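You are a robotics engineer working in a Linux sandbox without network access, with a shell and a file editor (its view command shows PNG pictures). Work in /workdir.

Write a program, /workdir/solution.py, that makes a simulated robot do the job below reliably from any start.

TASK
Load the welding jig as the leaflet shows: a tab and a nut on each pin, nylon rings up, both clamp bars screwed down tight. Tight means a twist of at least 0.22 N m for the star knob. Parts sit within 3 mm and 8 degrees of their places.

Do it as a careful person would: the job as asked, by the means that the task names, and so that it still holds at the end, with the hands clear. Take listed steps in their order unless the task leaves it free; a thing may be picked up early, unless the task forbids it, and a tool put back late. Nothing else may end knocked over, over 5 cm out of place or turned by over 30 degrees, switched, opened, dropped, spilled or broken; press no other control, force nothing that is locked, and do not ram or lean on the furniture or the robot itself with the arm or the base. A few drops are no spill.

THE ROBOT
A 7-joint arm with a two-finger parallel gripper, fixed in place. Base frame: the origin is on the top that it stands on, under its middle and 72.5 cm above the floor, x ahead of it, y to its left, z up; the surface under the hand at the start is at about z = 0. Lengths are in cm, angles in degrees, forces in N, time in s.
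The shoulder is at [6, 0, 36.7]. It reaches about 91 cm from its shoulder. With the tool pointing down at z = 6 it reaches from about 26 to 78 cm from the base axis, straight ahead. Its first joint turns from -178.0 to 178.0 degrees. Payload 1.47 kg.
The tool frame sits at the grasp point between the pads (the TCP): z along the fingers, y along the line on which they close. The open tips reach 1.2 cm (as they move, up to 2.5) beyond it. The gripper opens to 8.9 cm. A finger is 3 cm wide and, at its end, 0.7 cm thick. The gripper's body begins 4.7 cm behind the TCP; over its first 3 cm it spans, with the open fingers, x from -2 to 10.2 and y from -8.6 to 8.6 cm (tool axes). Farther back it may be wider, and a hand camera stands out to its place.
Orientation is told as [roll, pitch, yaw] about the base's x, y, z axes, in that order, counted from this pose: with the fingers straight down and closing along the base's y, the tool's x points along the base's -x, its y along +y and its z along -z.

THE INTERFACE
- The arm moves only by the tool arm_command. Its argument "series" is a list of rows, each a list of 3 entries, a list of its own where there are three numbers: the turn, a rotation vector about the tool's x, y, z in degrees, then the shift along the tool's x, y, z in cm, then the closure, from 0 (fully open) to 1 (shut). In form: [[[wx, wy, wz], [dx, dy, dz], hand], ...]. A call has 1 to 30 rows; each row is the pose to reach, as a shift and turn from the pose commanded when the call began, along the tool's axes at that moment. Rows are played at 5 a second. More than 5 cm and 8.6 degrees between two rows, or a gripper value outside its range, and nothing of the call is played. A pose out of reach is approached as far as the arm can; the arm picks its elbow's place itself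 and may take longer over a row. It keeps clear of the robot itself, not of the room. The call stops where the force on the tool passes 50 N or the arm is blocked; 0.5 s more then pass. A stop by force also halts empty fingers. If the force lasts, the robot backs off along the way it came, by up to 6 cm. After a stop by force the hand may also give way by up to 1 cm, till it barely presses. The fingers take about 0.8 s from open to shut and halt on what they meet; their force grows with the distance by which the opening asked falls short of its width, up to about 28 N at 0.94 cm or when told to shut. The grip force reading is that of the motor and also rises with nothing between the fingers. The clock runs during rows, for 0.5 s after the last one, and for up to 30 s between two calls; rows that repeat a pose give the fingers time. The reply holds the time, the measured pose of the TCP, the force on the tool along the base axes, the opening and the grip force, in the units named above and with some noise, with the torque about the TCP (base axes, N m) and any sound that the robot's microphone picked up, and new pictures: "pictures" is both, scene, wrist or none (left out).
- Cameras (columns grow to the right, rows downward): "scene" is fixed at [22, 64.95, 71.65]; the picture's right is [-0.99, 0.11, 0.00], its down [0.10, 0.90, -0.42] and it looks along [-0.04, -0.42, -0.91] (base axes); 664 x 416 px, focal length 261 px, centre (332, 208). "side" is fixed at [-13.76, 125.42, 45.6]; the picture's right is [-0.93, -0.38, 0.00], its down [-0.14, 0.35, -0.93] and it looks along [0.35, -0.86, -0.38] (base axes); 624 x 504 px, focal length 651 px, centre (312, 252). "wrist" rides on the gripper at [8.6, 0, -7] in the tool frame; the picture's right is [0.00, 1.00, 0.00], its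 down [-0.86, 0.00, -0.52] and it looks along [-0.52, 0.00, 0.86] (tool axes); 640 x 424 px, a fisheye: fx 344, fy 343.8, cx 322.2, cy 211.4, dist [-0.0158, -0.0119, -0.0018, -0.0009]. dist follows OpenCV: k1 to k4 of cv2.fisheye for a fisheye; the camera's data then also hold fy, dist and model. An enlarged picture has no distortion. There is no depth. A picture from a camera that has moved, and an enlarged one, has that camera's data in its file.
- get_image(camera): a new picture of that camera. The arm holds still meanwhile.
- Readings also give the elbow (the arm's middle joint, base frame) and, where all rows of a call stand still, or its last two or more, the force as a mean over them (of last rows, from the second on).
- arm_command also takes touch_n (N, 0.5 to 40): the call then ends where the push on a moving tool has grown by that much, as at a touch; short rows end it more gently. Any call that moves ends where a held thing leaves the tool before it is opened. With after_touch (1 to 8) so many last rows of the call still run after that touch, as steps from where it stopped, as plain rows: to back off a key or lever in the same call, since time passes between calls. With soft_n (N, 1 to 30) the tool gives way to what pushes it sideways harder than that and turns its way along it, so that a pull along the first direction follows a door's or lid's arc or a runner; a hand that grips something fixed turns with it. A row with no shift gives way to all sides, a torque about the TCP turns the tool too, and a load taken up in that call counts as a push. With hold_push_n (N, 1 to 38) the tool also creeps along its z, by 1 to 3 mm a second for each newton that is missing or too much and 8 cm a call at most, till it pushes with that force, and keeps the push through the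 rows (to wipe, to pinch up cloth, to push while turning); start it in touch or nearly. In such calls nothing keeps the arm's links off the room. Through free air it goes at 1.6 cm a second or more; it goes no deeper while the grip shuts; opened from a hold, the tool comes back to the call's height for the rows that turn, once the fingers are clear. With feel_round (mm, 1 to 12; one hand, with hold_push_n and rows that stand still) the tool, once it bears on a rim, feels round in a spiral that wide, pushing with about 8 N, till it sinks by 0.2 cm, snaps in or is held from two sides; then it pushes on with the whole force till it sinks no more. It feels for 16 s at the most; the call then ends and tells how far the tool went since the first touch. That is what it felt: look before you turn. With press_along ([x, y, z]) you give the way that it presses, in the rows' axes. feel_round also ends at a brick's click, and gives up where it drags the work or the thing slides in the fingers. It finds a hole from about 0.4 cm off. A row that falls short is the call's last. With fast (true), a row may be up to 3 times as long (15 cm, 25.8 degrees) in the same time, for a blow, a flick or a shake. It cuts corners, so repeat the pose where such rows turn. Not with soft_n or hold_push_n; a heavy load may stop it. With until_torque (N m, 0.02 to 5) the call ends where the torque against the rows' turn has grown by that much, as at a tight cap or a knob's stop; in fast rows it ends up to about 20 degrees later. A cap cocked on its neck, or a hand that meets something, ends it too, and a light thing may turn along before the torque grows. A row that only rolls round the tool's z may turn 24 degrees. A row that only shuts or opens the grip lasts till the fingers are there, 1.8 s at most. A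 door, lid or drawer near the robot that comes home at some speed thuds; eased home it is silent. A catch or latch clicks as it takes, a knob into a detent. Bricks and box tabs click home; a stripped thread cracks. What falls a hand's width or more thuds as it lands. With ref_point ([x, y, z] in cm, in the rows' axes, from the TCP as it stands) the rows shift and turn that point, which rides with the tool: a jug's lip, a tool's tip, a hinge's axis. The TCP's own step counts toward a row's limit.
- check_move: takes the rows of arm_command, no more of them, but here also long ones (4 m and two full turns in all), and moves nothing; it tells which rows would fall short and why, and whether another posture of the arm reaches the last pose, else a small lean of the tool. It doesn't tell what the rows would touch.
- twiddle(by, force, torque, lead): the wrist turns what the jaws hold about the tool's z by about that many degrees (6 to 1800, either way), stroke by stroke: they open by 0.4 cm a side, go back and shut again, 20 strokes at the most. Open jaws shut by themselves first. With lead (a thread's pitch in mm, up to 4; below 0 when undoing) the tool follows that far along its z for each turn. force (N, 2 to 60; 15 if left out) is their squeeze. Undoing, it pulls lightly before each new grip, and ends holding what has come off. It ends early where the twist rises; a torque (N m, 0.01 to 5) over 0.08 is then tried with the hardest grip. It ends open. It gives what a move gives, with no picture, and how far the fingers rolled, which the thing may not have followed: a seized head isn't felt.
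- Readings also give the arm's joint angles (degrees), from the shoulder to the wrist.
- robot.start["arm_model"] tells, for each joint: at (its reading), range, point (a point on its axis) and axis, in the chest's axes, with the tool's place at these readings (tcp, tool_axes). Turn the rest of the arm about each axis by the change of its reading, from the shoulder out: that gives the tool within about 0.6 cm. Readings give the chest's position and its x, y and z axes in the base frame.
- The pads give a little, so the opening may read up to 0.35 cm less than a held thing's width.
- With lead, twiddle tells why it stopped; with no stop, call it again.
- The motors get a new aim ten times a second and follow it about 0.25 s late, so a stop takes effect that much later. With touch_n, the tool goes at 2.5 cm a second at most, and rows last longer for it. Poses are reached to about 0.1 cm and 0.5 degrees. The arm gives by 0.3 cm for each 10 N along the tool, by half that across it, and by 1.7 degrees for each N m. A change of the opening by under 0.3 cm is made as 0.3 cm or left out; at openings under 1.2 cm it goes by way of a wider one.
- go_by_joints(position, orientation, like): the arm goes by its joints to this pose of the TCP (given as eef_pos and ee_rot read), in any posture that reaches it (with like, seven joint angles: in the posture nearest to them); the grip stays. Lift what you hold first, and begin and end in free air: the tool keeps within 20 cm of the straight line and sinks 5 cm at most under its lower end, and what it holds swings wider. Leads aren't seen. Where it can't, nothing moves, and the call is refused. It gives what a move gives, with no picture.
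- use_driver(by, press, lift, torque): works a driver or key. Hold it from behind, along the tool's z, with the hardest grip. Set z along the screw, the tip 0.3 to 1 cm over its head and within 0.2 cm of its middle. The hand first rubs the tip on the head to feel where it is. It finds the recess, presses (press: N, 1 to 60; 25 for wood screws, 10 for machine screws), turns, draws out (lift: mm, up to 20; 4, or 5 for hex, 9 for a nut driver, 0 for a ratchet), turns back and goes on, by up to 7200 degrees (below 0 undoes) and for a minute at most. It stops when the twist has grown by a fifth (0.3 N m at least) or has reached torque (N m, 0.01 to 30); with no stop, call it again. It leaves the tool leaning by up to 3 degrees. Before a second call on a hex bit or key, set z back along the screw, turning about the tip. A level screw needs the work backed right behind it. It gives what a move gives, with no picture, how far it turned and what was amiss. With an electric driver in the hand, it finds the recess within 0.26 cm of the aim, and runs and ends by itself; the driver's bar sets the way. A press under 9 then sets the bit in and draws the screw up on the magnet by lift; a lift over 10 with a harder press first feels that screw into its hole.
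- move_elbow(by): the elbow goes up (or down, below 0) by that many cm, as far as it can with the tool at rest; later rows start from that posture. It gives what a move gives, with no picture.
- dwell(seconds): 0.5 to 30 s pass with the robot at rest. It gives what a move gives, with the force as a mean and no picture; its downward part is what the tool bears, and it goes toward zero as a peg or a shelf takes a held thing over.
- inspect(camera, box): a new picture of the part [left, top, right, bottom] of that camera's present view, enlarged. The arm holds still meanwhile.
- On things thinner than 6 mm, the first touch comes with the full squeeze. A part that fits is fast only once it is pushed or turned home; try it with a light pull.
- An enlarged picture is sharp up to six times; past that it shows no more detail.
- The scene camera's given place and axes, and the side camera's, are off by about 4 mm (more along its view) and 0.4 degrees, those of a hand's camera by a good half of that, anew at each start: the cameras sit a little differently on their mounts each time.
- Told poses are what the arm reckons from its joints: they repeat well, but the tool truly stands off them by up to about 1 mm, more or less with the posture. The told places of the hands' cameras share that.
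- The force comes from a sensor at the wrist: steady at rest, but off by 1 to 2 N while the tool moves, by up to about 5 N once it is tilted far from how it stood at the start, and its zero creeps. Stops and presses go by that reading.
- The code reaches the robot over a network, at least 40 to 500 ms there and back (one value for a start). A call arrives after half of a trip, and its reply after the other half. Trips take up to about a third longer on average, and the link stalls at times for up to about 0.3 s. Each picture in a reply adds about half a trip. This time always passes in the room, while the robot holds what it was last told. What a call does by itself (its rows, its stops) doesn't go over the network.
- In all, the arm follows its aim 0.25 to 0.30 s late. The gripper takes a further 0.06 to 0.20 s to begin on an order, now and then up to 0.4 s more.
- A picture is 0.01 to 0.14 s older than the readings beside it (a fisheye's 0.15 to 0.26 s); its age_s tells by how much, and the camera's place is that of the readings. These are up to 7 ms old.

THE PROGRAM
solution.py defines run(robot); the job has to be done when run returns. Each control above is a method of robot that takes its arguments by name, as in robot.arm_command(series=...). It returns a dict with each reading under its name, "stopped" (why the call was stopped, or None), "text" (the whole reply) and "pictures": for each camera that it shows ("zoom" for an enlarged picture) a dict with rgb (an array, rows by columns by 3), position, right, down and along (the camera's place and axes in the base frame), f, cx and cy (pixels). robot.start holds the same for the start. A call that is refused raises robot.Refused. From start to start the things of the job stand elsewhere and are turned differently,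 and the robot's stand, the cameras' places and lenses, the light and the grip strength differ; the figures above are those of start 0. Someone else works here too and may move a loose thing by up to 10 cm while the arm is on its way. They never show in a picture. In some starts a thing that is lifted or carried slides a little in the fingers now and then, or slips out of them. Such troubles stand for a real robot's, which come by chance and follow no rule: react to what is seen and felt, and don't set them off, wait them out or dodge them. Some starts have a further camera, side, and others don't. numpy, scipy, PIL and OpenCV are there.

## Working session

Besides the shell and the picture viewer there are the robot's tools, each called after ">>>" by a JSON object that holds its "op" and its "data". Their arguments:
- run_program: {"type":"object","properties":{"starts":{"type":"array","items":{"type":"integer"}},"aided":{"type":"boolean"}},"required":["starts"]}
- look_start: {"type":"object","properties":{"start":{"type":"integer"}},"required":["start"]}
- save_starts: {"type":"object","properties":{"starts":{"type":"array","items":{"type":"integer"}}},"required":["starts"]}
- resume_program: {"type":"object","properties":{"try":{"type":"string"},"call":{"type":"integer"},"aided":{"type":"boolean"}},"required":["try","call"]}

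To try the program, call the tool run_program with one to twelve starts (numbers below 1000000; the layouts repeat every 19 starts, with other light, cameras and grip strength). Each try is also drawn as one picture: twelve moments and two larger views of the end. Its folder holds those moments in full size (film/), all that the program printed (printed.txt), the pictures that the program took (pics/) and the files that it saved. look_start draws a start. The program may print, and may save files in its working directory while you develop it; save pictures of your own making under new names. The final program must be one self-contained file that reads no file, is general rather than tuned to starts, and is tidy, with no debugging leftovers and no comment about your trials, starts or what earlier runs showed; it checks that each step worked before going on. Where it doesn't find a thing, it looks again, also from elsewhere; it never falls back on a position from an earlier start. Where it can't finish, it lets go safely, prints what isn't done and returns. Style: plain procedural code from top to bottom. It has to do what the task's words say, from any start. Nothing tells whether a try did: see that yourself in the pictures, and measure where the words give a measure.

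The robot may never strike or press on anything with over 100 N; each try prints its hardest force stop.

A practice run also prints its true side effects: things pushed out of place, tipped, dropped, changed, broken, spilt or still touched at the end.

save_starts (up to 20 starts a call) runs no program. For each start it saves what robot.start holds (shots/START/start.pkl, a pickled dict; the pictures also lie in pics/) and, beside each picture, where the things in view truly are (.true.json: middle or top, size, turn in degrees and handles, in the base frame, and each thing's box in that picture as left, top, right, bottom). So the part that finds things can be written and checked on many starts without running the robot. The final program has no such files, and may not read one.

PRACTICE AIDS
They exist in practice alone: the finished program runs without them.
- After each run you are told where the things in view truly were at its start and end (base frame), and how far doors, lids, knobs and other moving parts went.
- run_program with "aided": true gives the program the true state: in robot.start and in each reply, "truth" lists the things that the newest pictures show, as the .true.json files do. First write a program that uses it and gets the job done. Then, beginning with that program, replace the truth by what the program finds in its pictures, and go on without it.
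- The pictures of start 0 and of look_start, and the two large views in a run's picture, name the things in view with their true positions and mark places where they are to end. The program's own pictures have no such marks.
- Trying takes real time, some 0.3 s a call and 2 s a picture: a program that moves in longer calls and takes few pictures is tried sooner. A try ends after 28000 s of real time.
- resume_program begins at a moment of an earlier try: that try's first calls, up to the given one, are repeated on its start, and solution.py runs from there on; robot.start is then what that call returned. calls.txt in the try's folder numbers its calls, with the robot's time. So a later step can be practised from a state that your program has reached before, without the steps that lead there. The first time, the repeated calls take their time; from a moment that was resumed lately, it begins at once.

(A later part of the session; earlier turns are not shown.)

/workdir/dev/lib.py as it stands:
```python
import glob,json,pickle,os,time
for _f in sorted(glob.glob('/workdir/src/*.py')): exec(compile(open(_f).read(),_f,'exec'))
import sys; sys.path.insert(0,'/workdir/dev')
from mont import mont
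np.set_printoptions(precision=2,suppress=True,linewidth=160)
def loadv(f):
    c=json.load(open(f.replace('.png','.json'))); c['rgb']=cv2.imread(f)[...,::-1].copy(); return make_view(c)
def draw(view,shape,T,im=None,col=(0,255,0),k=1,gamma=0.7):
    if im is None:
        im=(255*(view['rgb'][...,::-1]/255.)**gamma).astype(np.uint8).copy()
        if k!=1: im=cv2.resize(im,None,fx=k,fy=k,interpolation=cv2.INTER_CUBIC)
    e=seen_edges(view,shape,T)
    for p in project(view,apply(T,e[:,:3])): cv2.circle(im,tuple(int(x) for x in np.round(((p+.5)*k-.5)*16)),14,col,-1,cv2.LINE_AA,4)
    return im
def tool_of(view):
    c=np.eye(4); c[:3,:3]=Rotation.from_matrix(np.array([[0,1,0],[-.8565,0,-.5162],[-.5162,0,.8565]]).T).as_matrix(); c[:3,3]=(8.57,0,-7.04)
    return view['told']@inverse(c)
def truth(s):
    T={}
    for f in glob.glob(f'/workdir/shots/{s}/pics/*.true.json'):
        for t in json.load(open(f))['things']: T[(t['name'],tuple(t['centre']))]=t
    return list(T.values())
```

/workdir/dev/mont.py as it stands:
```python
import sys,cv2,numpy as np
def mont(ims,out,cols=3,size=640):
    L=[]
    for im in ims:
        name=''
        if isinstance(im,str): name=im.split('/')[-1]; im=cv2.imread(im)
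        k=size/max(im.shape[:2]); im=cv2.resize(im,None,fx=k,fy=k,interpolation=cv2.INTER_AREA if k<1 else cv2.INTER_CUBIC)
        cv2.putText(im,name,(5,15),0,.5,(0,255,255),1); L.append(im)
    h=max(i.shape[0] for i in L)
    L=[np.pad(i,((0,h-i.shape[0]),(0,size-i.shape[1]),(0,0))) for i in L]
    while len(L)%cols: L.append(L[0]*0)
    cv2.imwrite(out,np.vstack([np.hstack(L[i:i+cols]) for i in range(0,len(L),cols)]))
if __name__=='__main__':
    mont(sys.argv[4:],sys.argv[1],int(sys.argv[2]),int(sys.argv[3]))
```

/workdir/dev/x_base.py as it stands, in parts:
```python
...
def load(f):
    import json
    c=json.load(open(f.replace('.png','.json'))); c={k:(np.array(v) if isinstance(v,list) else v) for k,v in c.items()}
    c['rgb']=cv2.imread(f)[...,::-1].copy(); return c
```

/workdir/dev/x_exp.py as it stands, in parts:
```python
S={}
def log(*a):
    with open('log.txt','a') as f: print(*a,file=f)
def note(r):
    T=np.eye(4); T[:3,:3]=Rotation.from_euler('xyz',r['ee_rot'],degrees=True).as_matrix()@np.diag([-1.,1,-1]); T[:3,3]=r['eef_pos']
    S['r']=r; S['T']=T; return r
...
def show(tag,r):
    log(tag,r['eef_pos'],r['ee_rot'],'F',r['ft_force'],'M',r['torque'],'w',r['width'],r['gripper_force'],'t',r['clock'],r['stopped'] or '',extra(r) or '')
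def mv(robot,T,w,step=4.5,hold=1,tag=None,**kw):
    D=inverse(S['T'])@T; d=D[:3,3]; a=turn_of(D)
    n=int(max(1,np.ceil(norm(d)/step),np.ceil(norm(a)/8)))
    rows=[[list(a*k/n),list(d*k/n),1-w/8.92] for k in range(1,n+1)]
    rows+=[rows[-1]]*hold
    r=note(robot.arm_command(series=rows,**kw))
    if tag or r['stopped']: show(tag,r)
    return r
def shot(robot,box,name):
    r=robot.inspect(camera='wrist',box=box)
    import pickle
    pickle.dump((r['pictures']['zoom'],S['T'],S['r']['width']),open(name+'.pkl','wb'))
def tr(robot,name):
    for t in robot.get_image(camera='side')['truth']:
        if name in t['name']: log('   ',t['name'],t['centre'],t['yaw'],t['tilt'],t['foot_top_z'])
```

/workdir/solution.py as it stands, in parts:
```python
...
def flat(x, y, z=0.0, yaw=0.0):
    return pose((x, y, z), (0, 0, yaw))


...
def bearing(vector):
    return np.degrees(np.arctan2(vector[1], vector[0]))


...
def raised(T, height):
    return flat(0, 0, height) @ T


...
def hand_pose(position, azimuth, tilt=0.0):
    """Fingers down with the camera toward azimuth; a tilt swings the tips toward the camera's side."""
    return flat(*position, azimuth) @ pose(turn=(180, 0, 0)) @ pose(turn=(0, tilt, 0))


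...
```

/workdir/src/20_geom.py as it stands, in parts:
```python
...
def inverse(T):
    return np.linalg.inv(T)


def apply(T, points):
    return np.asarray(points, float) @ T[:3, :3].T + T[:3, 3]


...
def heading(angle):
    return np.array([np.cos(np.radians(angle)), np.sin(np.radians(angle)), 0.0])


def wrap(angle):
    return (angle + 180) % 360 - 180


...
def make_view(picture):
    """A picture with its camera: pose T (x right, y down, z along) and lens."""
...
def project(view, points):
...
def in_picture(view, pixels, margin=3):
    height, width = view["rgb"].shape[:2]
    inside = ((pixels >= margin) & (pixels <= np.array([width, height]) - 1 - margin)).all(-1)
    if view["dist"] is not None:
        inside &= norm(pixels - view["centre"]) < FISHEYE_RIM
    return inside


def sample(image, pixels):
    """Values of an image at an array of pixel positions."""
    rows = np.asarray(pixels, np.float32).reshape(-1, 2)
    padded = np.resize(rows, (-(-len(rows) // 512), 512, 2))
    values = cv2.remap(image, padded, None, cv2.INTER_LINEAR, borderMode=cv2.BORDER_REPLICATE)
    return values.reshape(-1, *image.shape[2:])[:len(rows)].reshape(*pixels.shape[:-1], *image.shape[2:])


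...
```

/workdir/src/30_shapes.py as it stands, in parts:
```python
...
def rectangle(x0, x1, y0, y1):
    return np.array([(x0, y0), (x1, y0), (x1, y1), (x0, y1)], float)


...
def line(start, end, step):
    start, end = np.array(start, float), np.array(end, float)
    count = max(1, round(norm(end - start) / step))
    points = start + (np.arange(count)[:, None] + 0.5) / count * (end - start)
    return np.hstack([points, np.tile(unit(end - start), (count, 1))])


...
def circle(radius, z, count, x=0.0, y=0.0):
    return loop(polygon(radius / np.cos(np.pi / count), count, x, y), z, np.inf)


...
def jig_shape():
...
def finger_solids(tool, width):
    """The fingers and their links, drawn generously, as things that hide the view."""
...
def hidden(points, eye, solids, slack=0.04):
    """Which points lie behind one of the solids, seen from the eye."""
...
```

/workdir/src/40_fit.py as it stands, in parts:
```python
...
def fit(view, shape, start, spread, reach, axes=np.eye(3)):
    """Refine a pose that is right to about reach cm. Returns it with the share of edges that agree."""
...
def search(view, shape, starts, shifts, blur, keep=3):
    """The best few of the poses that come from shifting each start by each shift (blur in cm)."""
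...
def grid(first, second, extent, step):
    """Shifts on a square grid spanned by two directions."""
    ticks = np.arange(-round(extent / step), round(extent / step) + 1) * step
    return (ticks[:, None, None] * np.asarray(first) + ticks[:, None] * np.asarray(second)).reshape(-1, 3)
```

```bash
cd /workdir; ls runs/007_start0 | tr '\n' ' '; cut -c1-220 runs/007_start0/log.txt | grep -v "^    " | head -60
```

```text
bar1_after.pkl bar1_held.pkl bar1_pre.pkl bar1_wide.pkl calls.txt end.pkl film film.png knob1_held.pkl knob1_pre.pkl knob1_wide.pkl log.txt nut1_after.pkl nut1_held.pkl nut1_pre.pkl nut1_wide.pkl pics printed.txt solution.py tab1_after.pkl tab1_held.pkl tab1_pre.pkl tab1_wide.pkl tab2_after.pkl tab2_held.pkl tab2_pre.pkl tab2_wide.pkl table [14.53, 55.98, 2.46] [0.0, 0.0, 0.2] F [0.2, -0.3, 0.6] M [0.0, 0.05, 0.0] w 0.0 22.8 t 11.1 stopped in row 16: the force on the tool changed by as much as was asked; the commanded pose now lies on the row's line, 
  dwell [14.53, 55.98, 2.46] [0.0, 0.0, 0.2] F [0.1, -0.2, 0.6] M [0.02, 0.03, 0.0] w 0.0 22.9 t 12.4  ['mean force: [0.09, -0.16, 0.53]']
plate [22.65, 44.03, 4.06] [0.1, 0.0, 0.1] F [0.2, 0.4, 0.5] M [-0.03, 0.03, 0.0] w 0.0 22.3 t 21.0 stopped in row 15: the force on the tool changed by as much as was asked; the commanded pose now lies on the row's line,
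  dwell [22.65, 44.02, 4.06] [0.1, 0.0, 0.1] F [0.0, 0.4, 0.4] M [-0.02, 0.0, 0.0] w 0.0 22.8 t 22.2  ['mean force: [0.06, 0.33, 0.52]']
pad [22.33, 48.48, 5.25] [0.3, 0.0, 0.1] F [0.0, -0.1, 0.2] M [0.03, -0.01, 0.0] w 0.0 22.5 t 30.2 stopped in row 16: the force on the tool changed by as much as was asked; the commanded pose now lies on the row's line, 
  dwell [22.33, 48.48, 5.25] [0.3, 0.0, 0.1] F [-0.3, 0.0, 0.3] M [0.02, -0.06, 0.0] w 0.0 22.9 t 31.5  ['mean force: [-0.13, 0.0, 0.31]']
fence [29.84, 44.03, 6.14] [0.0, 0.0, 0.1] F [0.2, 0.1, 0.6] M [-0.04, 0.05, 0.0] w 0.0 22.5 t 39.6 stopped in row 15: the force on the tool changed by as much as was asked; the commanded pose now lies on the row's line,
  dwell [29.85, 44.04, 6.14] [0.0, 0.0, 0.1] F [0.3, 0.0, 0.6] M [0.0, 0.05, 0.0] w 0.0 22.6 t 40.9  ['mean force: [0.11, 0.05, 0.47]']
pin [24.65, 48.48, 7.45] [0.0, 0.0, 0.4] F [0.0, 0.0, 0.4] M [-0.03, 0.01, 0.0] w 0.0 23.1 t 49.2 stopped in row 17: the force on the tool changed by as much as was asked; the commanded pose now lies on the row's line, a
  dwell [24.65, 48.49, 7.45] [0.0, 0.0, 0.4] F [0.1, 0.2, 0.0] M [-0.04, 0.02, 0.0] w 0.0 22.5 t 50.5  ['mean force: [-0.07, 0.03, 0.3]']
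stud [26.57, 52.54, 8.35] [0.0, 0.0, 0.4] F [0.2, -0.2, 0.5] M [0.0, 0.05, 0.0] w 0.0 23.0 t 59.0 stopped in row 19: the force on the tool changed by as much as was asked; the commanded pose now lies on the row's line, a
  dwell [26.58, 52.55, 8.35] [0.0, 0.0, 0.4] F [0.3, -0.1, 0.3] M [0.0, 0.05, -0.01] w 0.0 23.3 t 60.2  ['mean force: [0.03, -0.1, 0.22]']
tab1 down [14.34, 67.4, 3.99] [0.2, -0.5, 14.1] F [0.0, -0.1, -0.1] M [0.02, 0.0, 0.0] w 5.47 0.0 t 69.2  
tab1 shut [14.27, 67.45, 4.08] [0.0, 0.3, 13.6] F [0.2, 0.0, 0.0] M [0.0, 0.03, 0.0] w 4.0 28.1 t 70.6  ['mean force: [0.21, -0.1, 0.04]']
tab1 up [14.35, 67.35, 11.92] [0.2, 0.1, 14.0] F [0.1, 0.0, -0.9] M [0.0, 0.02, -0.01] w 4.0 27.4 t 72.4  
tab1 over [24.59, 56.5, 7.42] [0.2, -0.2, 0.1] F [0.0, 0.1, -1.0] M [-0.01, 0.0, -0.01] w 4.0 27.8 t 76.0  ['mean force: [0.01, 0.32, -1.25]']
tab1 in [24.55, 56.55, 4.89] [0.1, -0.1, 0.1] F [0.3, -0.6, 0.0] M [0.03, 0.08, 0.0] w 4.0 28.4 t 82.8 stopped in row 25: the force on the tool changed by as much as was asked; the commanded pose now lies on the row's li
  dwell [24.55, 56.55, 4.89] [0.2, -0.1, 0.1] F [0.1, -0.4, 0.2] M [0.03, 0.04, 0.0] w 4.0 27.6 t 84.0  ['mean force: [0.22, -0.3, 0.2]']
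tab1 open [24.55, 56.56, 4.89] [-0.3, -0.1, 0.1] F [-0.1, 0.0, -0.1] M [0.0, 0.0, -0.01] w 4.96 0.1 t 85.6  ['mean force: [0.0, -0.03, -0.01]']
tab2 down [23.23, 69.79, 4.0] [0.2, 0.0, 17.9] F [0.2, -0.3, 0.4] M [0.05, 0.03, 0.0] w 5.44 0.0 t 95.7  
tab2 shut [23.21, 69.86, 4.12] [0.0, 0.1, 17.8] F [-0.3, -0.7, 3.3] M [-0.07, 0.08, 0.0] w 4.0 27.4 t 97.6  ['mean force: [0.25, -0.29, 2.05]']
tab2 up [23.14, 69.77, 11.86] [0.0, 0.1, 17.8] F [0.1, 0.2, -1.0] M [-0.04, 0.01, -0.02] w 4.0 27.7 t 99.4  
tab2 over [24.58, 48.54, 7.43] [-0.2, 0.0, 0.4] F [-0.2, 0.0, -0.7] M [0.01, -0.03, -0.01] w 4.0 28.2 t 103.2  ['mean force: [0.06, 0.22, -1.1]']
tab2 in [24.58, 48.55, 4.94] [-0.2, 0.0, 0.4] F [-0.2, -0.6, 0.8] M [0.03, -0.04, 0.02] w 4.0 27.3 t 109.7 stopped in row 24: the force on the tool changed by as much as was asked; the commanded pose now lies on the row'
  dwell [24.58, 48.55, 4.93] [-0.2, 0.0, 0.4] F [0.2, 0.0, 0.0] M [0.01, 0.04, -0.01] w 4.0 27.7 t 111.0  ['mean force: [-0.11, -0.28, 0.4]']
tab2 open [24.58, 48.55, 4.93] [-0.2, 0.0, -0.1] F [0.1, 0.1, 0.1] M [-0.01, 0.02, 0.0] w 4.96 0.1 t 112.8  ['mean force: [-0.04, -0.18, 0.27]']
nut1 down [11.35, 29.73, 2.6] [0.1, 0.4, -48.0] F [0.1, 0.3, 0.0] M [-0.04, 0.01, -0.01] w 3.17 0.1 t 123.4  
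nut1 shut [11.31, 29.72, 2.71] [0.1, -0.3, -48.0] F [0.0, -0.1, -0.1] M [0.01, 0.0, 0.0] w 1.63 27.7 t 124.8  ['mean force: [-0.06, -0.01, -0.06]']
nut1 up [11.3, 29.67, 12.02] [-0.1, 0.2, -48.0] F [0.0, 0.0, 0.1] M [-0.01, 0.0, -0.01] w 1.63 27.9 t 126.8  
nut1 over [24.51, 56.44, 8.05] [-0.2, 0.2, 90.2] F [-0.2, -0.1, 0.1] M [0.01, -0.02, 0.0] w 1.63 28.2 t 133.0  ['mean force: [-0.1, 0.44, -0.35]']
nut1 in [24.53, 56.57, 6.1] [-0.2, 0.2, 90.2] F [0.1, 0.0, 0.7] M [-0.01, 0.01, -0.01] w 1.63 27.8 t 138.7 stopped in row 20: the force on the tool changed by as much as was asked; the commanded pose now lies on the row'
  dwell [24.53, 56.58, 6.1] [-0.2, 0.2, 90.2] F [-0.2, -0.3, 0.6] M [0.05, -0.02, -0.01] w 1.63 27.6 t 140.0  ['mean force: [-0.01, -0.01, 0.39]']
nut1 open [24.53, 56.58, 6.09] [-0.2, 0.2, 90.2] F [0.0, 0.0, 0.6] M [0.01, 0.0, -0.01] w 2.56 0.1 t 141.8  ['mean force: [-0.02, 0.02, 0.26]']
bar1 down [11.31, 47.13, 2.76] [-0.1, 0.0, 17.0] F [0.0, -0.2, 0.0] M [0.03, 0.0, 0.0] w 3.36 0.0 t 152.8  
bar1 shut [11.3, 47.11, 2.76] [-0.3, -0.4, 17.0] F [-0.6, -0.3, 0.2] M [0.02, -0.1, -0.02] w 1.79 28.3 t 154.2  ['mean force: [-0.18, -0.16, 0.4]']
bar1 up [11.33, 47.0, 11.94] [0.2, -0.1, 17.0] F [0.0, -0.2, -2.1] M [0.03, 0.01, 0.0] w 1.79 27.9 t 156.3  
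bar1 over [26.57, 52.4, 9.08] [-0.2, -0.3, 90.0] F [0.0, 0.0, -1.8] M [0.0, 0.01, -0.01] w 1.79 28.8 t 160.7  ['mean force: [-0.03, 0.28, -2.41]']
bar1 in [26.66, 52.55, 6.25] [-0.1, 0.2, 90.5] F [-0.3, -0.4, -1.8] M [0.06, -0.02, 0.0] w 1.79 28.4 t 167.8 stopped in row 27: the force on the tool changed by as much as was asked; the commanded pose now lies on the ro
  dwell [26.66, 52.57, 6.26] [-0.1, 0.2, 90.5] F [-0.3, 0.0, -2.1] M [0.01, -0.04, 0.0] w 1.79 27.9 t 169.2  ['mean force: [-0.16, -0.15, -1.87]']
bar1 open [26.66, 52.56, 6.26] [-0.1, 0.2, 90.5] F [0.1, -0.1, 0.1] M [0.02, 0.02, 0.0] w 2.75 0.0 t 170.8  ['mean force: [-0.14, -0.08, -0.3]']
knob1 down [34.56, 30.59, 3.64] [-0.2, -0.1, -4.0] F [-0.3, 0.1, 0.2] M [-0.02, -0.04, 0.0] w 4.96 0.0 t 182.3  
knob1 shut [34.44, 30.57, 3.65] [0.3, -0.2, -4.0] F [0.0, 0.2, 0.1] M [-0.03, -0.01, 0.0] w 0.0 22.8 t 184.3  ['mean force: [-0.05, 0.11, 0.07]']
knob1 up [34.53, 30.66, 11.92] [-0.2, 0.2, -4.0] F [-0.2, 0.3, 0.1] M [-0.04, -0.02, -0.01] w 0.0 22.7 t 186.3  
knob1 over [26.63, 52.5, 10.18] [0.0, 0.0, 0.2] F [0.0, 0.0, 0.0] M [0.01, 0.0, -0.01] w 0.0 23.5 t 189.8  ['mean force: [0.04, 0.19, -0.2]']
knob1 in [26.65, 52.49, 8.37] [0.0, 0.0, 0.2] F [-0.1, -0.3, 0.7] M [0.0, 0.0, -0.01] w 0.0 23.1 t 194.9 stopped in row 16: the force on the tool changed by as much as was asked; the commanded pose now lies on the row's 
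  dwell [26.65, 52.5, 8.37] [0.0, 0.0, 0.2] F [-0.3, -0.3, 0.6] M [0.03, -0.03, -0.01] w 0.0 21.9 t 196.2  ['mean force: [-0.08, -0.11, 0.52]']
twiddle [26.6, 52.45, 8.4] [0.0, -0.2, -120.1] F [0.0, 0.1, 0.2] M [-0.03, 0.0, -0.01] w 0.0 23.0 t 217.6 the grip shut on nothing ['mean force: [-0.11, 0.16, 0.06]', 'fingers rolled: 300.0', 'strokes: 2', 'stopped: the 
[58.4, 39.4, 10.9, 105.0, -11.6, 36.9, 16.4]
twiddle [26.6, 52.45, 8.4] [0.0, -0.2, -120.1] F [-0.3, 0.0, 0.1] M [0.0, -0.04, -0.01] w 0.0 22.4 t 220.4 the jaws are shut, and hold nothing ['mean force: [-0.13, 0.14, 0.08]', 'fingers rolled: 0.0', 'strokes: 0', 'sto
[58.4, 39.4, 10.9, 105.0, -11.6, 36.9, 16.4]
twiddle [26.6, 52.45, 8.4] [0.0, -0.2, -120.1] F [-0.4, 0.0, -0.1] M [0.0, -0.07, -0.01] w 0.0 22.6 t 223.1 the jaws are shut, and hold nothing ['mean force: [-0.11, 0.12, 0.07]', 'fingers rolled: 0.0', 'strokes: 0', 'st
[58.4, 39.4, 10.9, 105.0, -11.6, 36.9, 16.4]
twiddle [26.6, 52.45, 8.4] [0.0, -0.2, -120.1] F [-0.2, 0.1, 0.1] M [-0.01, -0.03, -0.01] w 0.0 22.9 t 225.8 the jaws are shut, and hold nothing ['mean force: [-0.15, 0.12, 0.12]', 'fingers rolled: 0.0', 'strokes: 0', 's
[58.4, 39.4, 10.9, 105.0, -11.6, 36.9, 16.4]
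```

```bash
cd /workdir; grep -E "^(table|bar1 in|twiddle)" runs/007_start0/log.txt | cut -c100-600 | head -3; python3 - <<'E'
exec(open('dev/lib.py').read())
ims=[]
for n in 'tab1_pre tab1_held tab2_wide nut1_pre nut1_held nut1_after bar1_held bar1_after knob1_wide'.split():
    p,T,w=pickle.load(open(f'runs/007_start0/{n}.pkl','rb')); ims.append((255*(p['rgb'][...,::-1]/255.)**.8).astype(np.uint8))
mont(ims,'tmp/a.png',3,560)
E
```

```text
stopped in row 16: the force on the tool changed by as much as was asked; the commanded pose now lies on the row's line, as far along as the tool got ["stopped in row 16: the force on the tool changed by as much as was asked; the commanded pose now lies on the row's line, as far along as the tool got"]
4 t 167.8 stopped in row 27: the force on the tool changed by as much as was asked; the commanded pose now lies on the row's line, as far along as the tool got ["stopped in row 27: the force on the tool changed by as much as was asked; the commanded pose now lies on the row's line, as far along as the tool got"]
 217.6 the grip shut on nothing ['mean force: [-0.11, 0.16, 0.06]', 'fingers rolled: 300.0', 'strokes: 2', 'stopped: the grip shut on nothing']
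```

View /workdir/tmp/a.png

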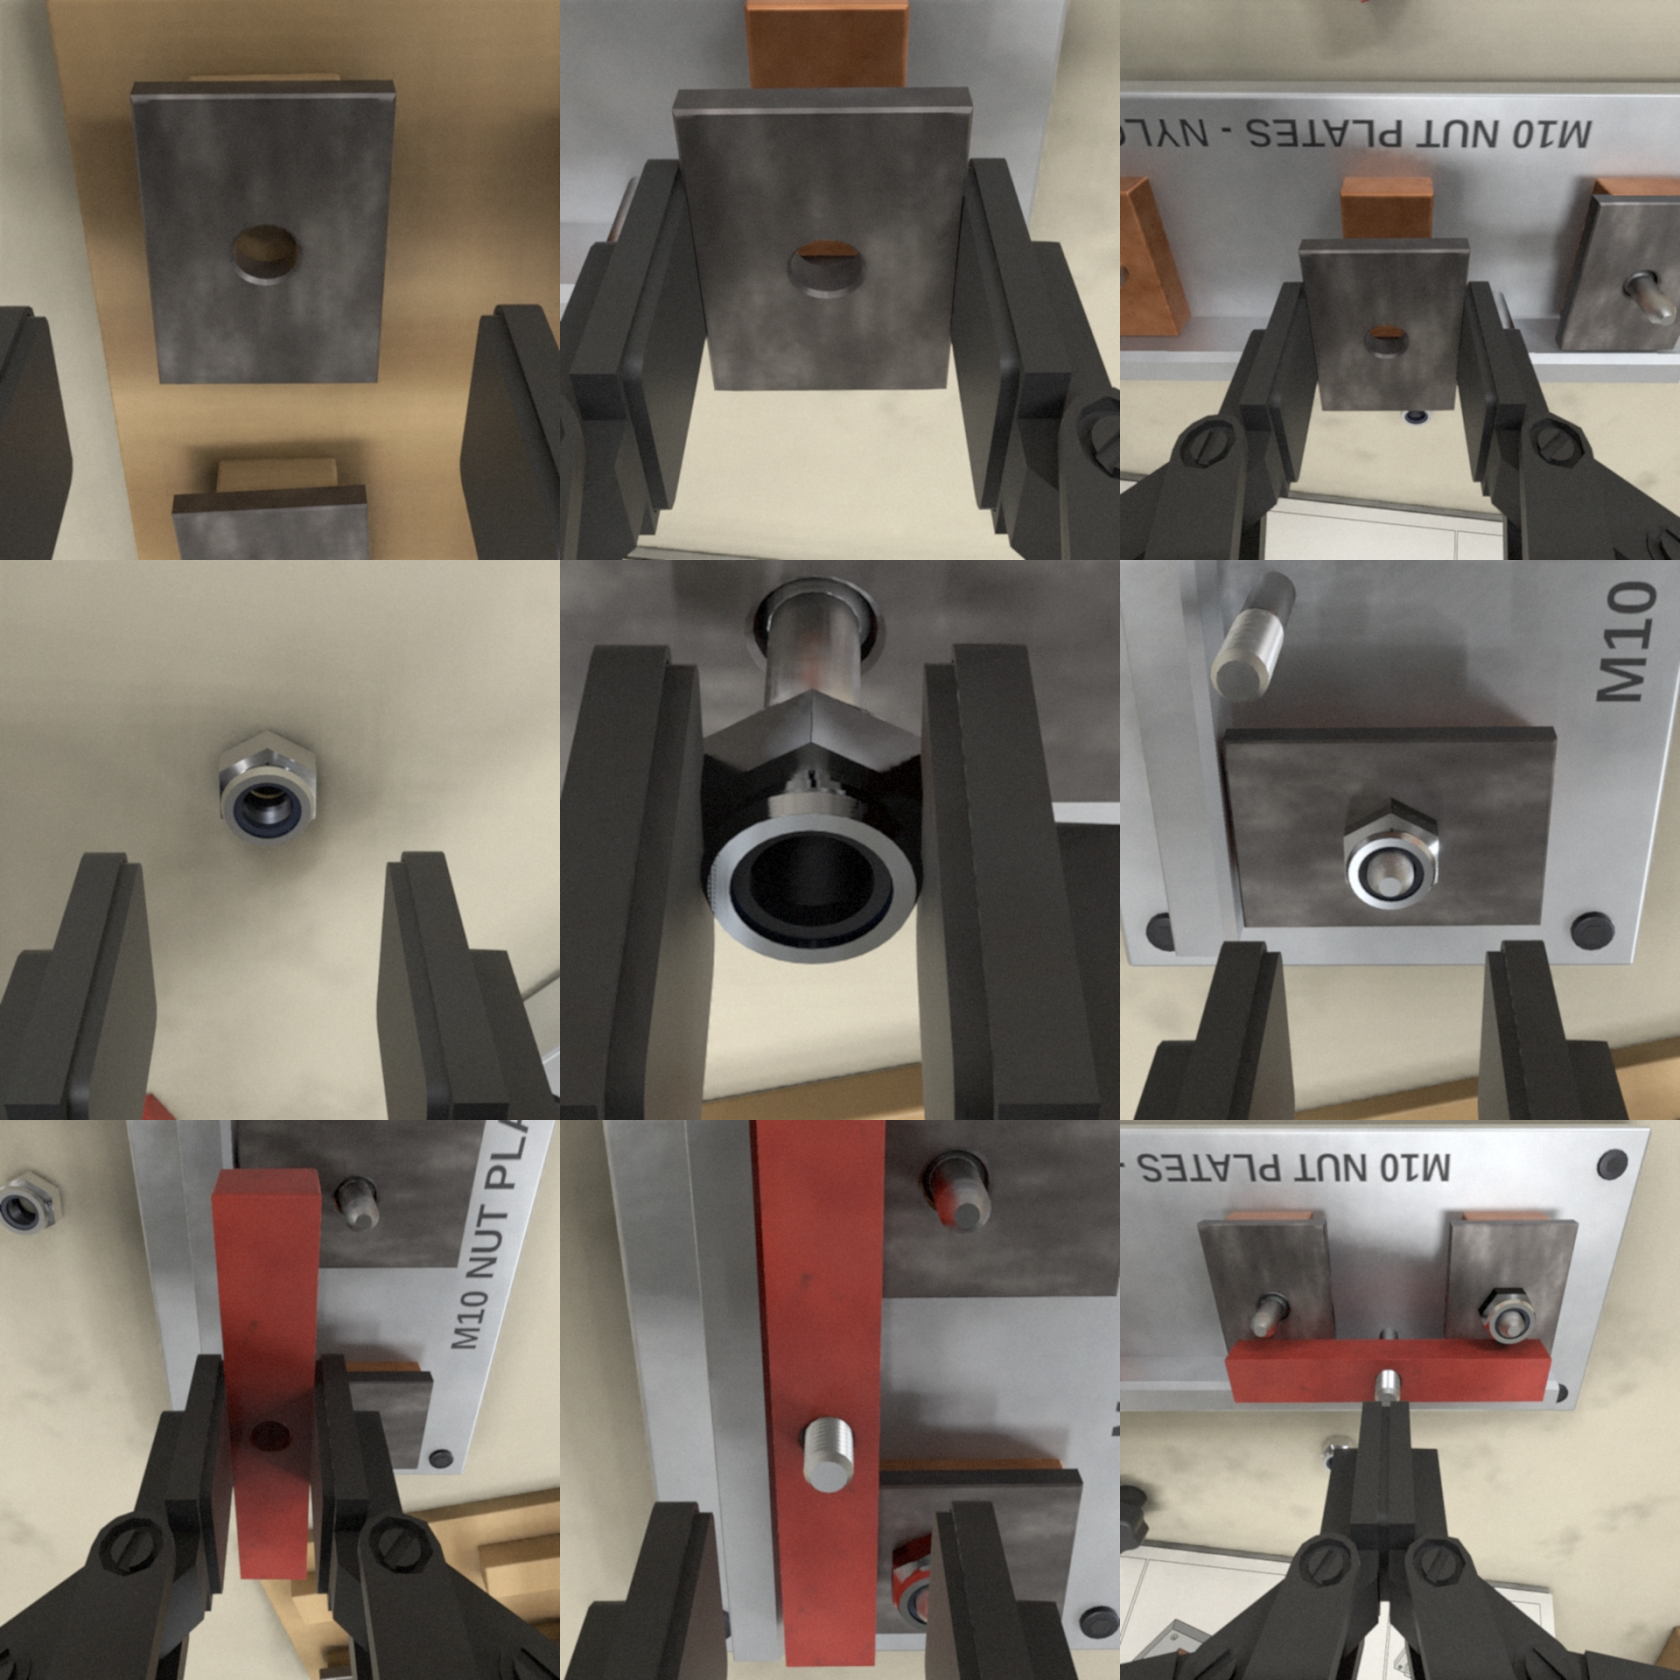

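```bash
cd /workdir; tail -24 runs/007_start0/calls.txt | cut -c1-60 | tr '\n' ';'
cat src/*.py dev/x_exp.py > solution.py; cat >> solution.py <<'E'
def run(robot):
    note(robot.dwell(seconds=0.5))
    J=flat(24.55,44,0,-89.95)
    def at(x,y,z,az=-90): return J@hand_pose((x,y,z),az)
    def pick(x,y,z,az,w,wg,name):
        mv(robot,hand_pose((*S['T'][:2,3],14),bearing(S['T'][:3,0])),w)
        mv(robot,hand_pose((x,y,14),az),w)
        mv(robot,hand_pose((x,y,z+4),az),w); shot(robot,[222,140,422,340],name+'_pre'); tr(robot,'knob')
        mv(robot,hand_pose((x,y,z),az),w,step=0.5,touch_n=5,tag=name+' down')
        mv(robot,hand_pose((x,y,z),az),wg,hold=2,tag=name+' shut')
        mv(robot,hand_pose((x,y,12),az),wg,step=2,tag=name+' up')
    def put(x,y,ztop,z,az,wg,w,name,box):
        mv(robot,at(x,y,12,az),wg)
        mv(robot,at(x,y,ztop,az),wg,hold=2,tag=name+' over'); shot(robot,box,name+'_held');  shot(robot,[150,60,500,410],name+'_wide')
        mv(robot,at(x,y,z-0.3,az),wg,step=0.08,hold=0,touch_n=4,tag=name+' in')
        show('  dwell',note(robot.dwell(seconds=0.5)))
    pick(37.9,37.6,3.6,177,5,0,'knob1')
    put(-8.5,2.05,5.9+3.6+0.6,5.9+3.6-1.0,-90,0,None,'knob1',[237,190,407,360]); tr(robot,'knob')
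    for i in range(6):
        r=note(robot.twiddle(by=720,force=15,torque=0.3,lead=1.25)); show('twiddle',r); log(r['joint angles']); tr(robot,'knob')
        if r['stopped']: break
    log(r['text'])
    mv(robot,raised(S['T'],6),6,step=2); shot(robot,[150,60,500,410],'end')
E
```

```text
100 174.5 s arm_command;101 177.9 s arm_command;102 179.3 s arm_command;103 179.6 s inspect;104 182.3 s arm_command;105 184.3 s arm_command;106 186.3 s arm_command;107 188.5 s arm_command;108 189.8 s arm_command;109 190.1 s inspect;110 190.6 s inspect;111 194.9 s arm_command;112 196.2 s dwell;113 196.5 s get_image;114 217.6 s twiddle;115 217.9 s get_image;116 220.4 s twiddle;117 220.6 s get_image;118 223.1 s twiddle;119 223.4 s get_image;120 225.8 s twiddle;121 226.1 s get_image;122 227.8 s arm_command;123 228.1 s inspect;
```

>>> {"op": "resume_program", "data": {"try": "runs/007_start0", "call": 102, "aided": true}}

```text
start 0: the program ran to its end; ended at 360 s after 24 calls; force stops 0; side effects: none; picture: runs/008_start0/film.png
truly, at the start (base frame, cm): strap tab middle [12.2, 75.1, 2.3], turned 17.0 degrees; nylon insert nut middle [22.5, -3.3, 0.6], turned -80.0 degrees; strap tab middle [21.1, 77.5, 2.3], turned 12.0 degrees; nylon insert nut middle [31.1, 9.6, 0.6], turned 166.0 degrees; strap tab middle [14.3, 67.4, 2.3], turned 14.0 degrees; nylon insert nut middle [34.2, 49.8, 0.6], turned 24.0 degrees; strap tab middle [23.2, 69.8, 2.3], turned 18.0 degrees; nylon insert nut middle [11.3, 29.7, 0.6], turned -108.0 degrees; clamp bar middle [11.3, 47.1, 0.7], turned -163.0 degrees; clamp bar middle [19.8, 18.7, 0.7], turned 160.0 degrees; star knob middle [31.4, 18.2, 1.4], turned 40.0 degrees; star knob middle [34.5, 30.6, 1.4],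 turned -124.0 degrees
truly, at the end (base frame, cm): strap tab middle [12.2, 75.1, 2.3], turned 17.0 degrees; nylon insert nut middle [22.5, -3.3, 0.6], turned -80.0 degrees; strap tab middle [21.1, 77.5, 2.3], turned 12.0 degrees; nylon insert nut middle [31.1, 9.6, 0.6], turned 166.0 degrees; strap tab middle [24.5, 56.5, 3.1], turned 0.0 degrees; nylon insert nut middle [34.2, 49.8, 0.6], turned 24.0 degrees; strap tab middle [24.5, 48.5, 3.1], turned 0.0 degrees; nylon insert nut middle [24.5, 56.5, 4.0], turned 30.0 degrees; clamp bar middle [26.6, 52.5, 4.1], turned -90.0 degrees; clamp bar middle [19.8, 18.7, 0.7], turned 160.0 degrees; star knob middle [31.4, 18.2, 1.4], turned 40.0 degrees; star knob middle [26.6, 52.5, 6.1], turned -119.0 degrees; parts board middle [17.7, 72.5, 1.0], turned -75.0 degrees; leaflet middle [52.3, 40.9, 13.3], turned -101.0 degrees
```

```bash
cd /workdir; cut -c1-330 runs/008_start0/log.txt | grep -v "31.4, 18.2" | sed 's/stopped in row.*//'; python3 - <<'E'
exec(open('dev/lib.py').read())
ims=[]
for n in 'knob1_pre knob1_held end'.split():
    p,T,w=pickle.load(open(f'runs/008_start0/{n}.pkl','rb')); ims.append((255*(p['rgb'][...,::-1]/255.)**.7).astype(np.uint8))
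mont(ims,'tmp/a.png',3,560)
E
```

```text
    star knob [37.9, 37.6, 1.4] -123.0 0 [0.0, 2.7]
knob1 down [37.97, 37.67, 3.59] [-0.1, 0.2, -2.9] F [0.2, 0.1, 0.2] M [-0.01, 0.03, 0.01] w 4.96 0.0 t 188.4  
knob1 shut [37.87, 37.56, 3.62] [-0.1, -0.2, -3.2] F [-0.2, 0.3, 0.6] M [-0.05, -0.02, -0.01] w 3.55 27.9 t 190.3  ['mean force: [-0.13, 0.17, 0.33]']
knob1 up [37.85, 37.56, 12.03] [0.1, 0.2, -2.7] F [-0.2, -0.3, 0.1] M [0.05, -0.02, -0.01] w 3.55 27.4 t 192.4  
knob1 over [26.62, 52.49, 10.13] [0.1, -0.2, 0.2] F [-0.3, -0.3, 0.2] M [0.05, -0.04, -0.01] w 3.55 27.7 t 195.8  ['mean force: [-0.13, 0.18, -0.34]']
knob1 in [26.52, 52.5, 9.17] [0.1, -0.2, 0.3] F [-2.3, 0.1, 0.4] M [-0.04, -0.02, 0.0] w 3.55 28.3 t 200.1 
  dwell [26.52, 52.5, 9.17] [0.1, -0.1, 0.3] F [-2.8, 0.3, 0.4] M [-0.05, -0.01, 0.0] w 3.55 27.3 t 201.4  ['mean force: [-2.61, 0.12, 0.31]']
    star knob [26.6, 52.5, 6.9] -120.0 0 [5.5, 8.2]
twiddle [26.57, 52.49, 8.96] [-0.2, -0.4, 179.3] F [-0.1, 0.3, 0.0] M [-0.04, 0.0, 0.0] w 5.18 0.0 t 243.7  ['mean force: [-0.16, 0.1, 0.21]', 'fingers rolled: 720.0', 'strokes: 5']
[66.2, 38.0, 2.4, 105.6, -1.8, 36.4, 70.3]
    star knob [26.6, 52.5, 6.6] -122.0 0 [5.3, 8.0]
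twiddle [26.59, 52.49, 8.73] [-0.2, -0.4, 179.0] F [0.3, -0.3, 0.0] M [0.03, 0.05, 0.01] w 5.18 0.0 t 296.9  ['mean force: [0.09, -0.03, 0.16]', 'fingers rolled: 720.0', 'strokes: 6']
[64.7, 38.3, 4.0, 105.5, -3.5, 36.1, 71.7]
    star knob [26.6, 52.5, 6.4] -122.0 0 [5.0, 7.7]
twiddle [26.66, 52.48, 8.48] [-0.2, -0.7, -177.8] F [-0.2, -0.3, 0.1] M [0.06, -0.02, 0.0] w 5.18 0.1 t 357.2 the twist at the wrist rose to the torque asked for ['mean force: [-0.12, -0.08, 0.09]', 'fingers rolled: 674.0', 'strokes: 7', 'stopped: the twist at the wrist rose to the torque asked for']
[63.4, 38.9, 5.3, 105.2, -4.5, 36.3, 68.9]
    star knob [26.6, 52.5, 6.1] -119.0 0 [4.8, 7.5]
clock: 357.2
eef_pos: [26.66, 52.48, 8.48]
ee_rot: [-0.2, -0.7, -177.8]
ft_force: [-0.2, -0.3, 0.1]
mean force: [-0.12, -0.08, 0.09]
torque: [0.06, -0.02, 0.0]
width: 5.18
gripper_force: 0.1
joint angles: [63.4, 38.9, 5.3, 105.2, -4.5, 36.3, 68.9]
elbow: [15.6, 20.3, 56.19]
chest position: [-0.01, -0.01, 36.69]
chest axes: [[1.0, 0.0, 0.0], [0.0, 1.0, 0.0], [0.0, 0.0, 1.0]]
fingers rolled: 674.0
strokes: 7
stopped: the twist at the wrist rose to the torque asked for
```

View /workdir/tmp/a.png

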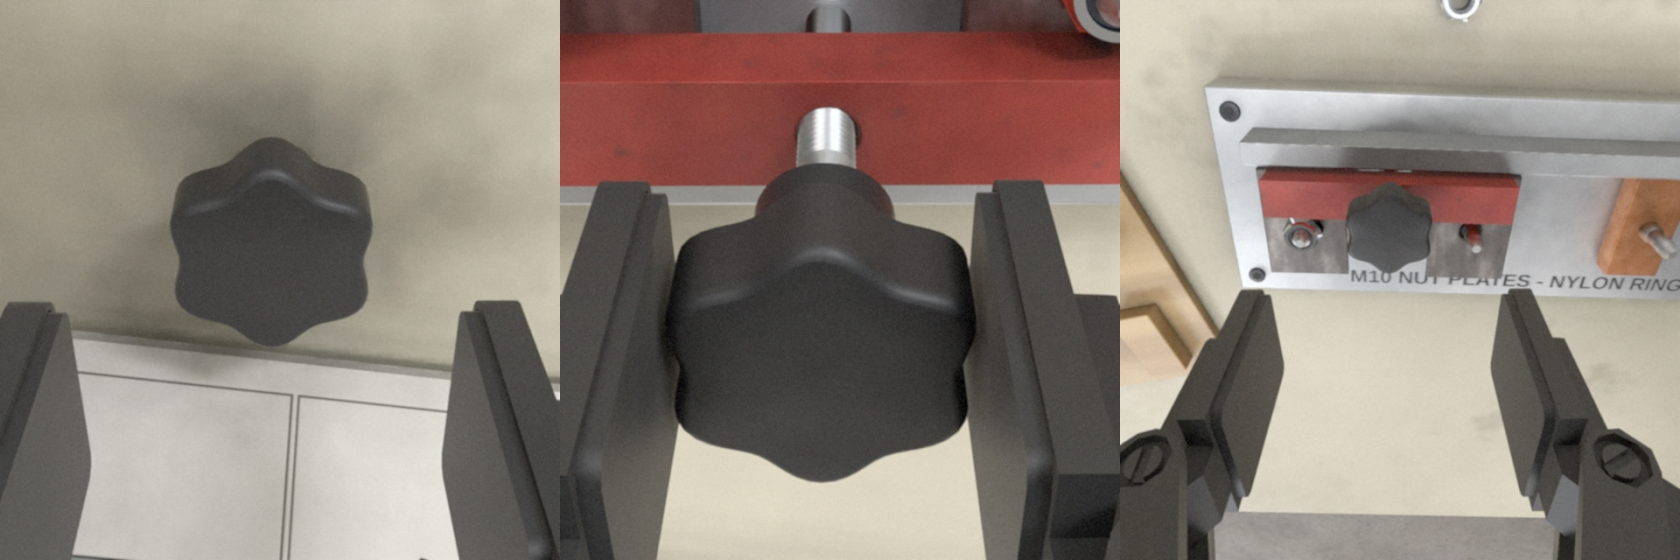

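```bash
cd /workdir; cat > src/15_const.py <<'E'
# The jig, in its own frame: x along the row of pins, y toward the fence, z up from the bench.
PINS = (-12.5, -4.5, 4.5, 12.5)
STUDS = (-8.5, 8.5)
STUD_Y, STUD_RADIUS, STUD_TOP = 2.05, 0.385, 5.9
PIN_RADIUS, PIN_TOP = 0.385, 5.0
PAD, PAD_TOP = (1.38, 2.87), 2.8
PLATE, PLATE_TOP = (16.9, -5.45, 5.9), 1.6
FENCE, FENCE_TOP = (15.0, 3.0, 4.17), 3.7
SCREW = (0.48, 1.73)

NUT_HEX_TOP = 0.15
STAR = (1.66, 0.14, 0.25, 1.3)
HUB_RADIUS = 0.9
FISHEYE_RIM = 335


E
cat > src/50_find.py <<'E'
# ---------------------------------------------------------------- finding things

def plan_view(view, centre, extent, cell, z):
    """The picture redrawn from above on the level z: colours, where they are valid, and the points."""
    ticks = np.arange(-extent, extent + cell / 2, cell)
    points = np.stack(np.broadcast_arrays(centre[0] + ticks, centre[1] + ticks[:, None], z), -1)
    pixels = project(view, points)
    ahead = (points - view["T"][:3, 3]) @ view["T"][:3, 2] > 0
    valid = in_picture(view, pixels) & ahead
    valid[valid] = ~hidden(points[valid], view["T"][:3, 3], view["blocks"])
    return sample(view["rgb"].astype(np.float32), pixels) + 4, valid, points


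def spot_jig(view):
    """Rough pose of the jig from its four copper pads on a grey plate, and how clear that pattern is."""
    cell = 0.5
    colour, valid, points = plan_view(view, (25, 0), 70, cell, PAD_TOP)
    warmth = cv2.blur((colour[..., 0] - colour[..., 2]) / colour.sum(2), (3, 3))
    on_pad, between = np.where(valid, warmth, -1), np.where(valid, warmth, 1)
    best = (-1, None)
    for yaw in range(0, 180, 3):
        def shifted(image, x, y):
            return np.roll(image, -np.round(apply(flat(0, 0, 0, yaw), (x, y, 0))[1::-1] / cell).astype(int), (0, 1))

        pads = [np.maximum(shifted(on_pad, x, -1.5), shifted(on_pad, x, 1.5)) for x in PINS]
        middles = sum(shifted(on_pad, x, y) for x in PINS for y in (-2, 2)) / 8
        gaps = [shifted(between, x, 0) for x in (-15.5, -8.5, -1, 1, 8.5, 15.5)]
        score = 0.7 * np.min(pads, 0) + 0.3 * middles - np.max(gaps, 0)
        if score.max() > best[0]:
            best = (score.max(), flat(*points.reshape(-1, 3)[score.argmax(), :2], 0, yaw))
    return best


E
cat > tmp/t.py <<'E'
exec(open('dev/lib.py').read())
sh=jig_shape(); out={}
for s in range(19):
    d=pickle.load(open(f'shots/{s}/start.pkl','rb')); res=[]
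    for cam in ('scene','side','wrist'):
        v=make_view(d['pictures'][cam])
        if cam=='wrist': v['blocks']=finger_solids(tool_of(v),8.9)
        t=time.time(); sc,J=spot_jig(v)
        if J is None: res.append(f'{cam} none'); continue
        if J[:2,1]@J[:2,3]<0: J=J@flat(0,0,0,180)
        f=[fit(v,sh,J@flat(0,0,0,a),[1,1,0,0,0,3],1.5) for a in (0,180)]
        T,q=max(f,key=lambda x:x[1]); res.append(f'{cam} {sc:.2f} q{f[0][1]:.2f}/{f[1][1]:.2f} {T[0,3]:.1f},{T[1,3]:.1f},{bearing(T[:,0]):.0f}')
        if cam=='side': out[s]=T
    print(s,' | '.join(res))
pickle.dump(out,open('tmp/jigs.pkl','wb'))
by={}
for s in range(19):
    Ji=inverse(out[s]); by.setdefault('robot',[]).append([*apply(Ji,(0,0,0))[:2],bearing(Ji[:,0])])
    for t in truth(s): by.setdefault(t['name'],[]).append([*apply(Ji,t['centre'])[:2],wrap(t['yaw']-bearing(out[s][:,0]))])
for k,v in by.items(): v=np.array(v); print(k,len(v),v.min(0),v.max(0))
print(np.array(by['leaflet']).T, np.array(by['carton of torch cups']).T)
E
python3 tmp/t.py
```

```text
0 scene 0.21 q0.64/0.60 24.0,43.5,-90 | side 0.28 q0.17/0.16 21.0,46.0,-90 | wrist 0.29 q0.54/0.48 24.6,44.0,-90
1 scene 0.28 q0.43/0.42 47.4,11.9,-135 | side 0.27 q0.67/0.27 48.5,14.2,-135 | wrist 0.25 q0.46/0.47 48.2,14.1,47
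2 scene 0.29 q0.55/0.48 40.5,6.5,-135 | side 0.29 q0.19/0.16 39.5,10.5,-142 | wrist 0.26 q0.60/0.42 41.0,6.6,-135
3 scene 0.25 q0.34/0.26 41.9,13.7,-124 | side 0.30 q0.16/0.18 40.4,18.2,46 | wrist 0.30 q0.62/0.45 41.4,13.8,-135
4 scene 0.27 q0.71/0.56 33.4,-24.8,-180 | side 0.27 q0.36/0.30 33.6,-23.3,174 | wrist 0.03 q0.09/0.09 56.1,-53.8,-68
5 scene 0.30 q0.65/0.66 24.8,-36.5,90 | side 0.28 q0.16/0.17 21.1,-38.5,88 | wrist 0.29 q0.61/0.47 24.6,-36.0,-90
6 scene 0.23 q0.31/0.26 40.6,5.7,-129 | side 0.27 q0.17/0.21 40.9,11.0,46 | wrist 0.13 q0.18/0.18 41.5,6.5,-123
7 scene 0.27 q0.64/0.52 34.2,0.3,-135 | side 0.27 q0.20/0.19 33.3,4.0,-134 | wrist 0.26 q0.65/0.41 34.4,-0.5,-135
8 scene 0.29 q0.73/0.57 25.0,-16.5,-90 | side 0.32 q0.22/0.20 20.7,-18.5,-90 | wrist 0.29 q0.68/0.50 24.8,-16.1,-90
9 scene 0.29 q0.24/0.23 23.6,32.7,-102 | side 0.27 q0.19/0.25 22.7,33.4,83 | wrist 0.29 q0.70/0.53 24.1,34.0,-90
10 scene 0.28 q0.66/0.54 23.2,13.5,-90 | side 0.29 q0.17/0.16 20.4,16.6,-90 | wrist 0.11 q0.08/0.08 66.3,58.0,-132
11 scene 0.27 q0.59/0.44 38.4,-19.9,-180 | side 0.28 q0.31/0.30 39.7,-17.5,171 | wrist 0.27 q0.75/0.50 38.7,-19.3,-180
12 scene 0.28 q0.59/0.54 48.3,20.7,-135 | side 0.27 q0.19/0.20 50.5,23.1,33 | wrist 0.29 q0.77/0.45 48.5,20.8,-135
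13 scene 0.28 q0.49/0.50 49.0,13.0,45 | side 0.28 q0.37/0.39 47.6,14.5,45 | wrist 0.26 q0.31/0.28 47.9,13.8,-128
14 scene 0.29 q0.76/0.57 36.1,24.5,-0 | side 0.28 q0.37/0.38 37.6,23.4,180 | wrist 0.19 q0.35/0.33 44.5,24.2,-0
15 scene 0.28 q0.56/0.54 25.0,39.3,-90 | side 0.27 q0.21/0.23 20.7,42.0,90 | wrist 0.16 q0.32/0.40 27.2,38.8,90
16 scene 0.28 q0.53/0.50 51.6,17.8,-135 | side 0.24 q0.61/0.41 52.1,17.4,-135 | wrist 0.26 q0.61/0.45 51.6,17.3,-135
17 scene 0.29 q0.82/0.57 43.9,-19.6,-180 | side 0.26 q0.56/0.48 43.7,-19.6,180 | wrist 0.28 q0.72/0.49 43.7,-19.5,-180
18 scene 0.27 q0.46/0.46 43.5,16.0,46 | side 0.26 q0.28/0.36 44.5,18.7,47 | wrist 0.28 q0.52/0.44 45.3,17.0,-135
robot 19 [ -54.85  -24.5  -179.85] [ 49.15  23.57 141.78]
strap tab 76 [ -40.89  -17.2  -128.44] [ 37.8   16.23 123.73]
nylon insert nut 76 [ -46.65  -28.44 -179.52] [ 49.33  23.99 178.76]
clamp bar 38 [ -42.34  -19.23 -178.04] [ 49.11  26.19 176.81]
star knob 38 [ -41.5   -25.99 -169.22] [ 48.69  20.46 164.12]
leaflet 14 [  -3.75  -32.46 -179.44] [  6.19  35.24 177.96]
carton of torch cups 5 [ -41.94  -42.51 -172.37] [ 45.09  42.81 175.96]
parts board 3 [ -33.31   -3.39 -175.46] [ 31.61   1.67 147.48]
[[   0.62   -1.2     6.19   -3.75   -0.66   -1.95    3.73    1.42   -3.48    4.79   -0.21   -3.47   -2.8    -0.81]
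 [  32.24   29.13  -32.07  -31.95   33.51   35.24  -32.35   34.57   28.67  -28.74  -27.99  -32.46   28.92   25.57]
 [  12.78   14.75 -165.24  173.17   -6.06    2.73 -167.46    6.98    0.81 -174.37  177.96 -179.44   -9.96   -1.85]] [[  38.6    45.09  -37.2   -41.94   41.57]
 [  42.81   36.91  -42.51  -35.03   33.98]
 [   2.78   -5.06 -172.37  175.96   -3.85]]
```

```bash
cd /workdir; cat > tmp/t.py <<'E'
exec(open('dev/lib.py').read())
sh=jig_shape(); out={}
for s in range(19):
    d=pickle.load(open(f'shots/{s}/start.pkl','rb')); res=[]
    v=make_view(d['pictures']['scene']); sc,J=spot_jig(v)
    J=flat(*J[:2,3],0,round(bearing(J[:,0])/45)*45)
    if J[:2,1]@J[:2,3]<0: J=J@flat(0,0,0,180)
    v=make_view(d['pictures']['side'])
    T=search(v,sh,[J],grid((1,0,0),(0,1,0),3,.25),0.2)[0]
    T,q=fit(v,sh,T,[1,1,0,0,0,1],.5); out[s]=T
    print(s,f'{q:.2f} {T[0,3]:.1f},{T[1,3]:.1f},{bearing(T[:,0]):.1f}',end=' | ')
pickle.dump(out,open('tmp/jigs.pkl','wb'))
by={}
im=np.full((700,1300,3),255,np.uint8); P=lambda p:(int(650+p[0]*10),int(450-p[1]*10))
cv2.rectangle(im,P((-17,-5.5)),P((17,5.9)),(0,0,0))
col={'strap tab':(90,90,90),'nylon insert nut':(255,0,0),'clamp bar':(0,0,255),'star knob':(0,160,0)}
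for s in range(19):
    Ji=inverse(out[s]); by.setdefault('robot',[]).append([*apply(Ji,(0,0,0))[:2],bearing(Ji[:,0])])
    cv2.putText(im,str(s),P(apply(Ji,(6,0,0))),0,.5,(200,0,200))
    for t in truth(s):
        p=apply(Ji,t['centre']); y=wrap(t['yaw']-bearing(out[s][:,0])); by.setdefault(t['name'],[]).append([*p[:2],y])
        if t['name']=='clamp bar': cv2.line(im,P(p+5.5*heading(y)),P(p-5.5*heading(y)),(0,0,255),2)
        elif t['name'] in col: cv2.circle(im,P(p),6,col[t['name']],-1)
        else: cv2.polylines(im,[np.array([P(q) for q in apply(flat(*p,y),np.c_[rectangle(-.5,.5,-.5,.5)*t['size'][:2],np.zeros(4)])])],True,(0,150,200))
print()
for k,v in by.items(): v=np.array(v); print(k,len(v),v.min(0),v.max(0))
cv2.imwrite('tmp/a.png',im)
E
python3 tmp/t.py
```

```text
0 0.61 24.8,43.9,-89.9 | 1 0.67 48.5,14.2,-135.1 | 2 0.64 41.0,6.9,-135.0 | 3 0.67 41.8,13.6,-134.8 | 4 0.63 33.6,-24.7,-179.9 | 5 0.54 24.4,-36.6,-90.0 | 6 0.58 41.5,6.5,-135.0 | 7 0.65 34.3,-0.8,-134.7 | 8 0.71 24.4,-16.1,-89.9 | 9 0.52 25.3,33.2,-90.1 | 10 0.58 24.2,14.5,-90.0 | 11 0.62 39.6,-19.6,180.0 | 12 0.57 48.4,21.0,-135.0 | 13 0.63 48.6,13.5,-134.9 | 14 0.52 35.0,25.9,0.4 | 15 0.65 24.5,39.1,-90.2 | 16 0.61 52.1,17.4,-135.1 | 17 0.56 43.7,-19.6,179.9 | 18 0.58 45.1,18.0,-135.0 | 
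robot 19 [ -36.62  -25.61 -179.97] [ 49.15 -19.19 179.94]
strap tab 76 [-39.74 -16.18  52.21] [-21.01  18.72 123.88]
nylon insert nut 76 [ -12.19  -14.56 -178.87] [ 47.16  21.69 175.91]
clamp bar 38 [  -3.25  -19.57 -166.92] [ 46.96  18.87 177.96]
star knob 38 [  -1.88  -14.15 -175.97] [ 48.75  21.9  171.96]
leaflet 14 [-3.84 25.57 -9.95] [ 2.91 31.49 12.99]
carton of torch cups 5 [41.57 33.46 -4.3 ] [42.03 34.43 -3.85]
parts board 3 [-32.99  -2.48 -32.2 ] [-31.16   4.4   -1.92]
```

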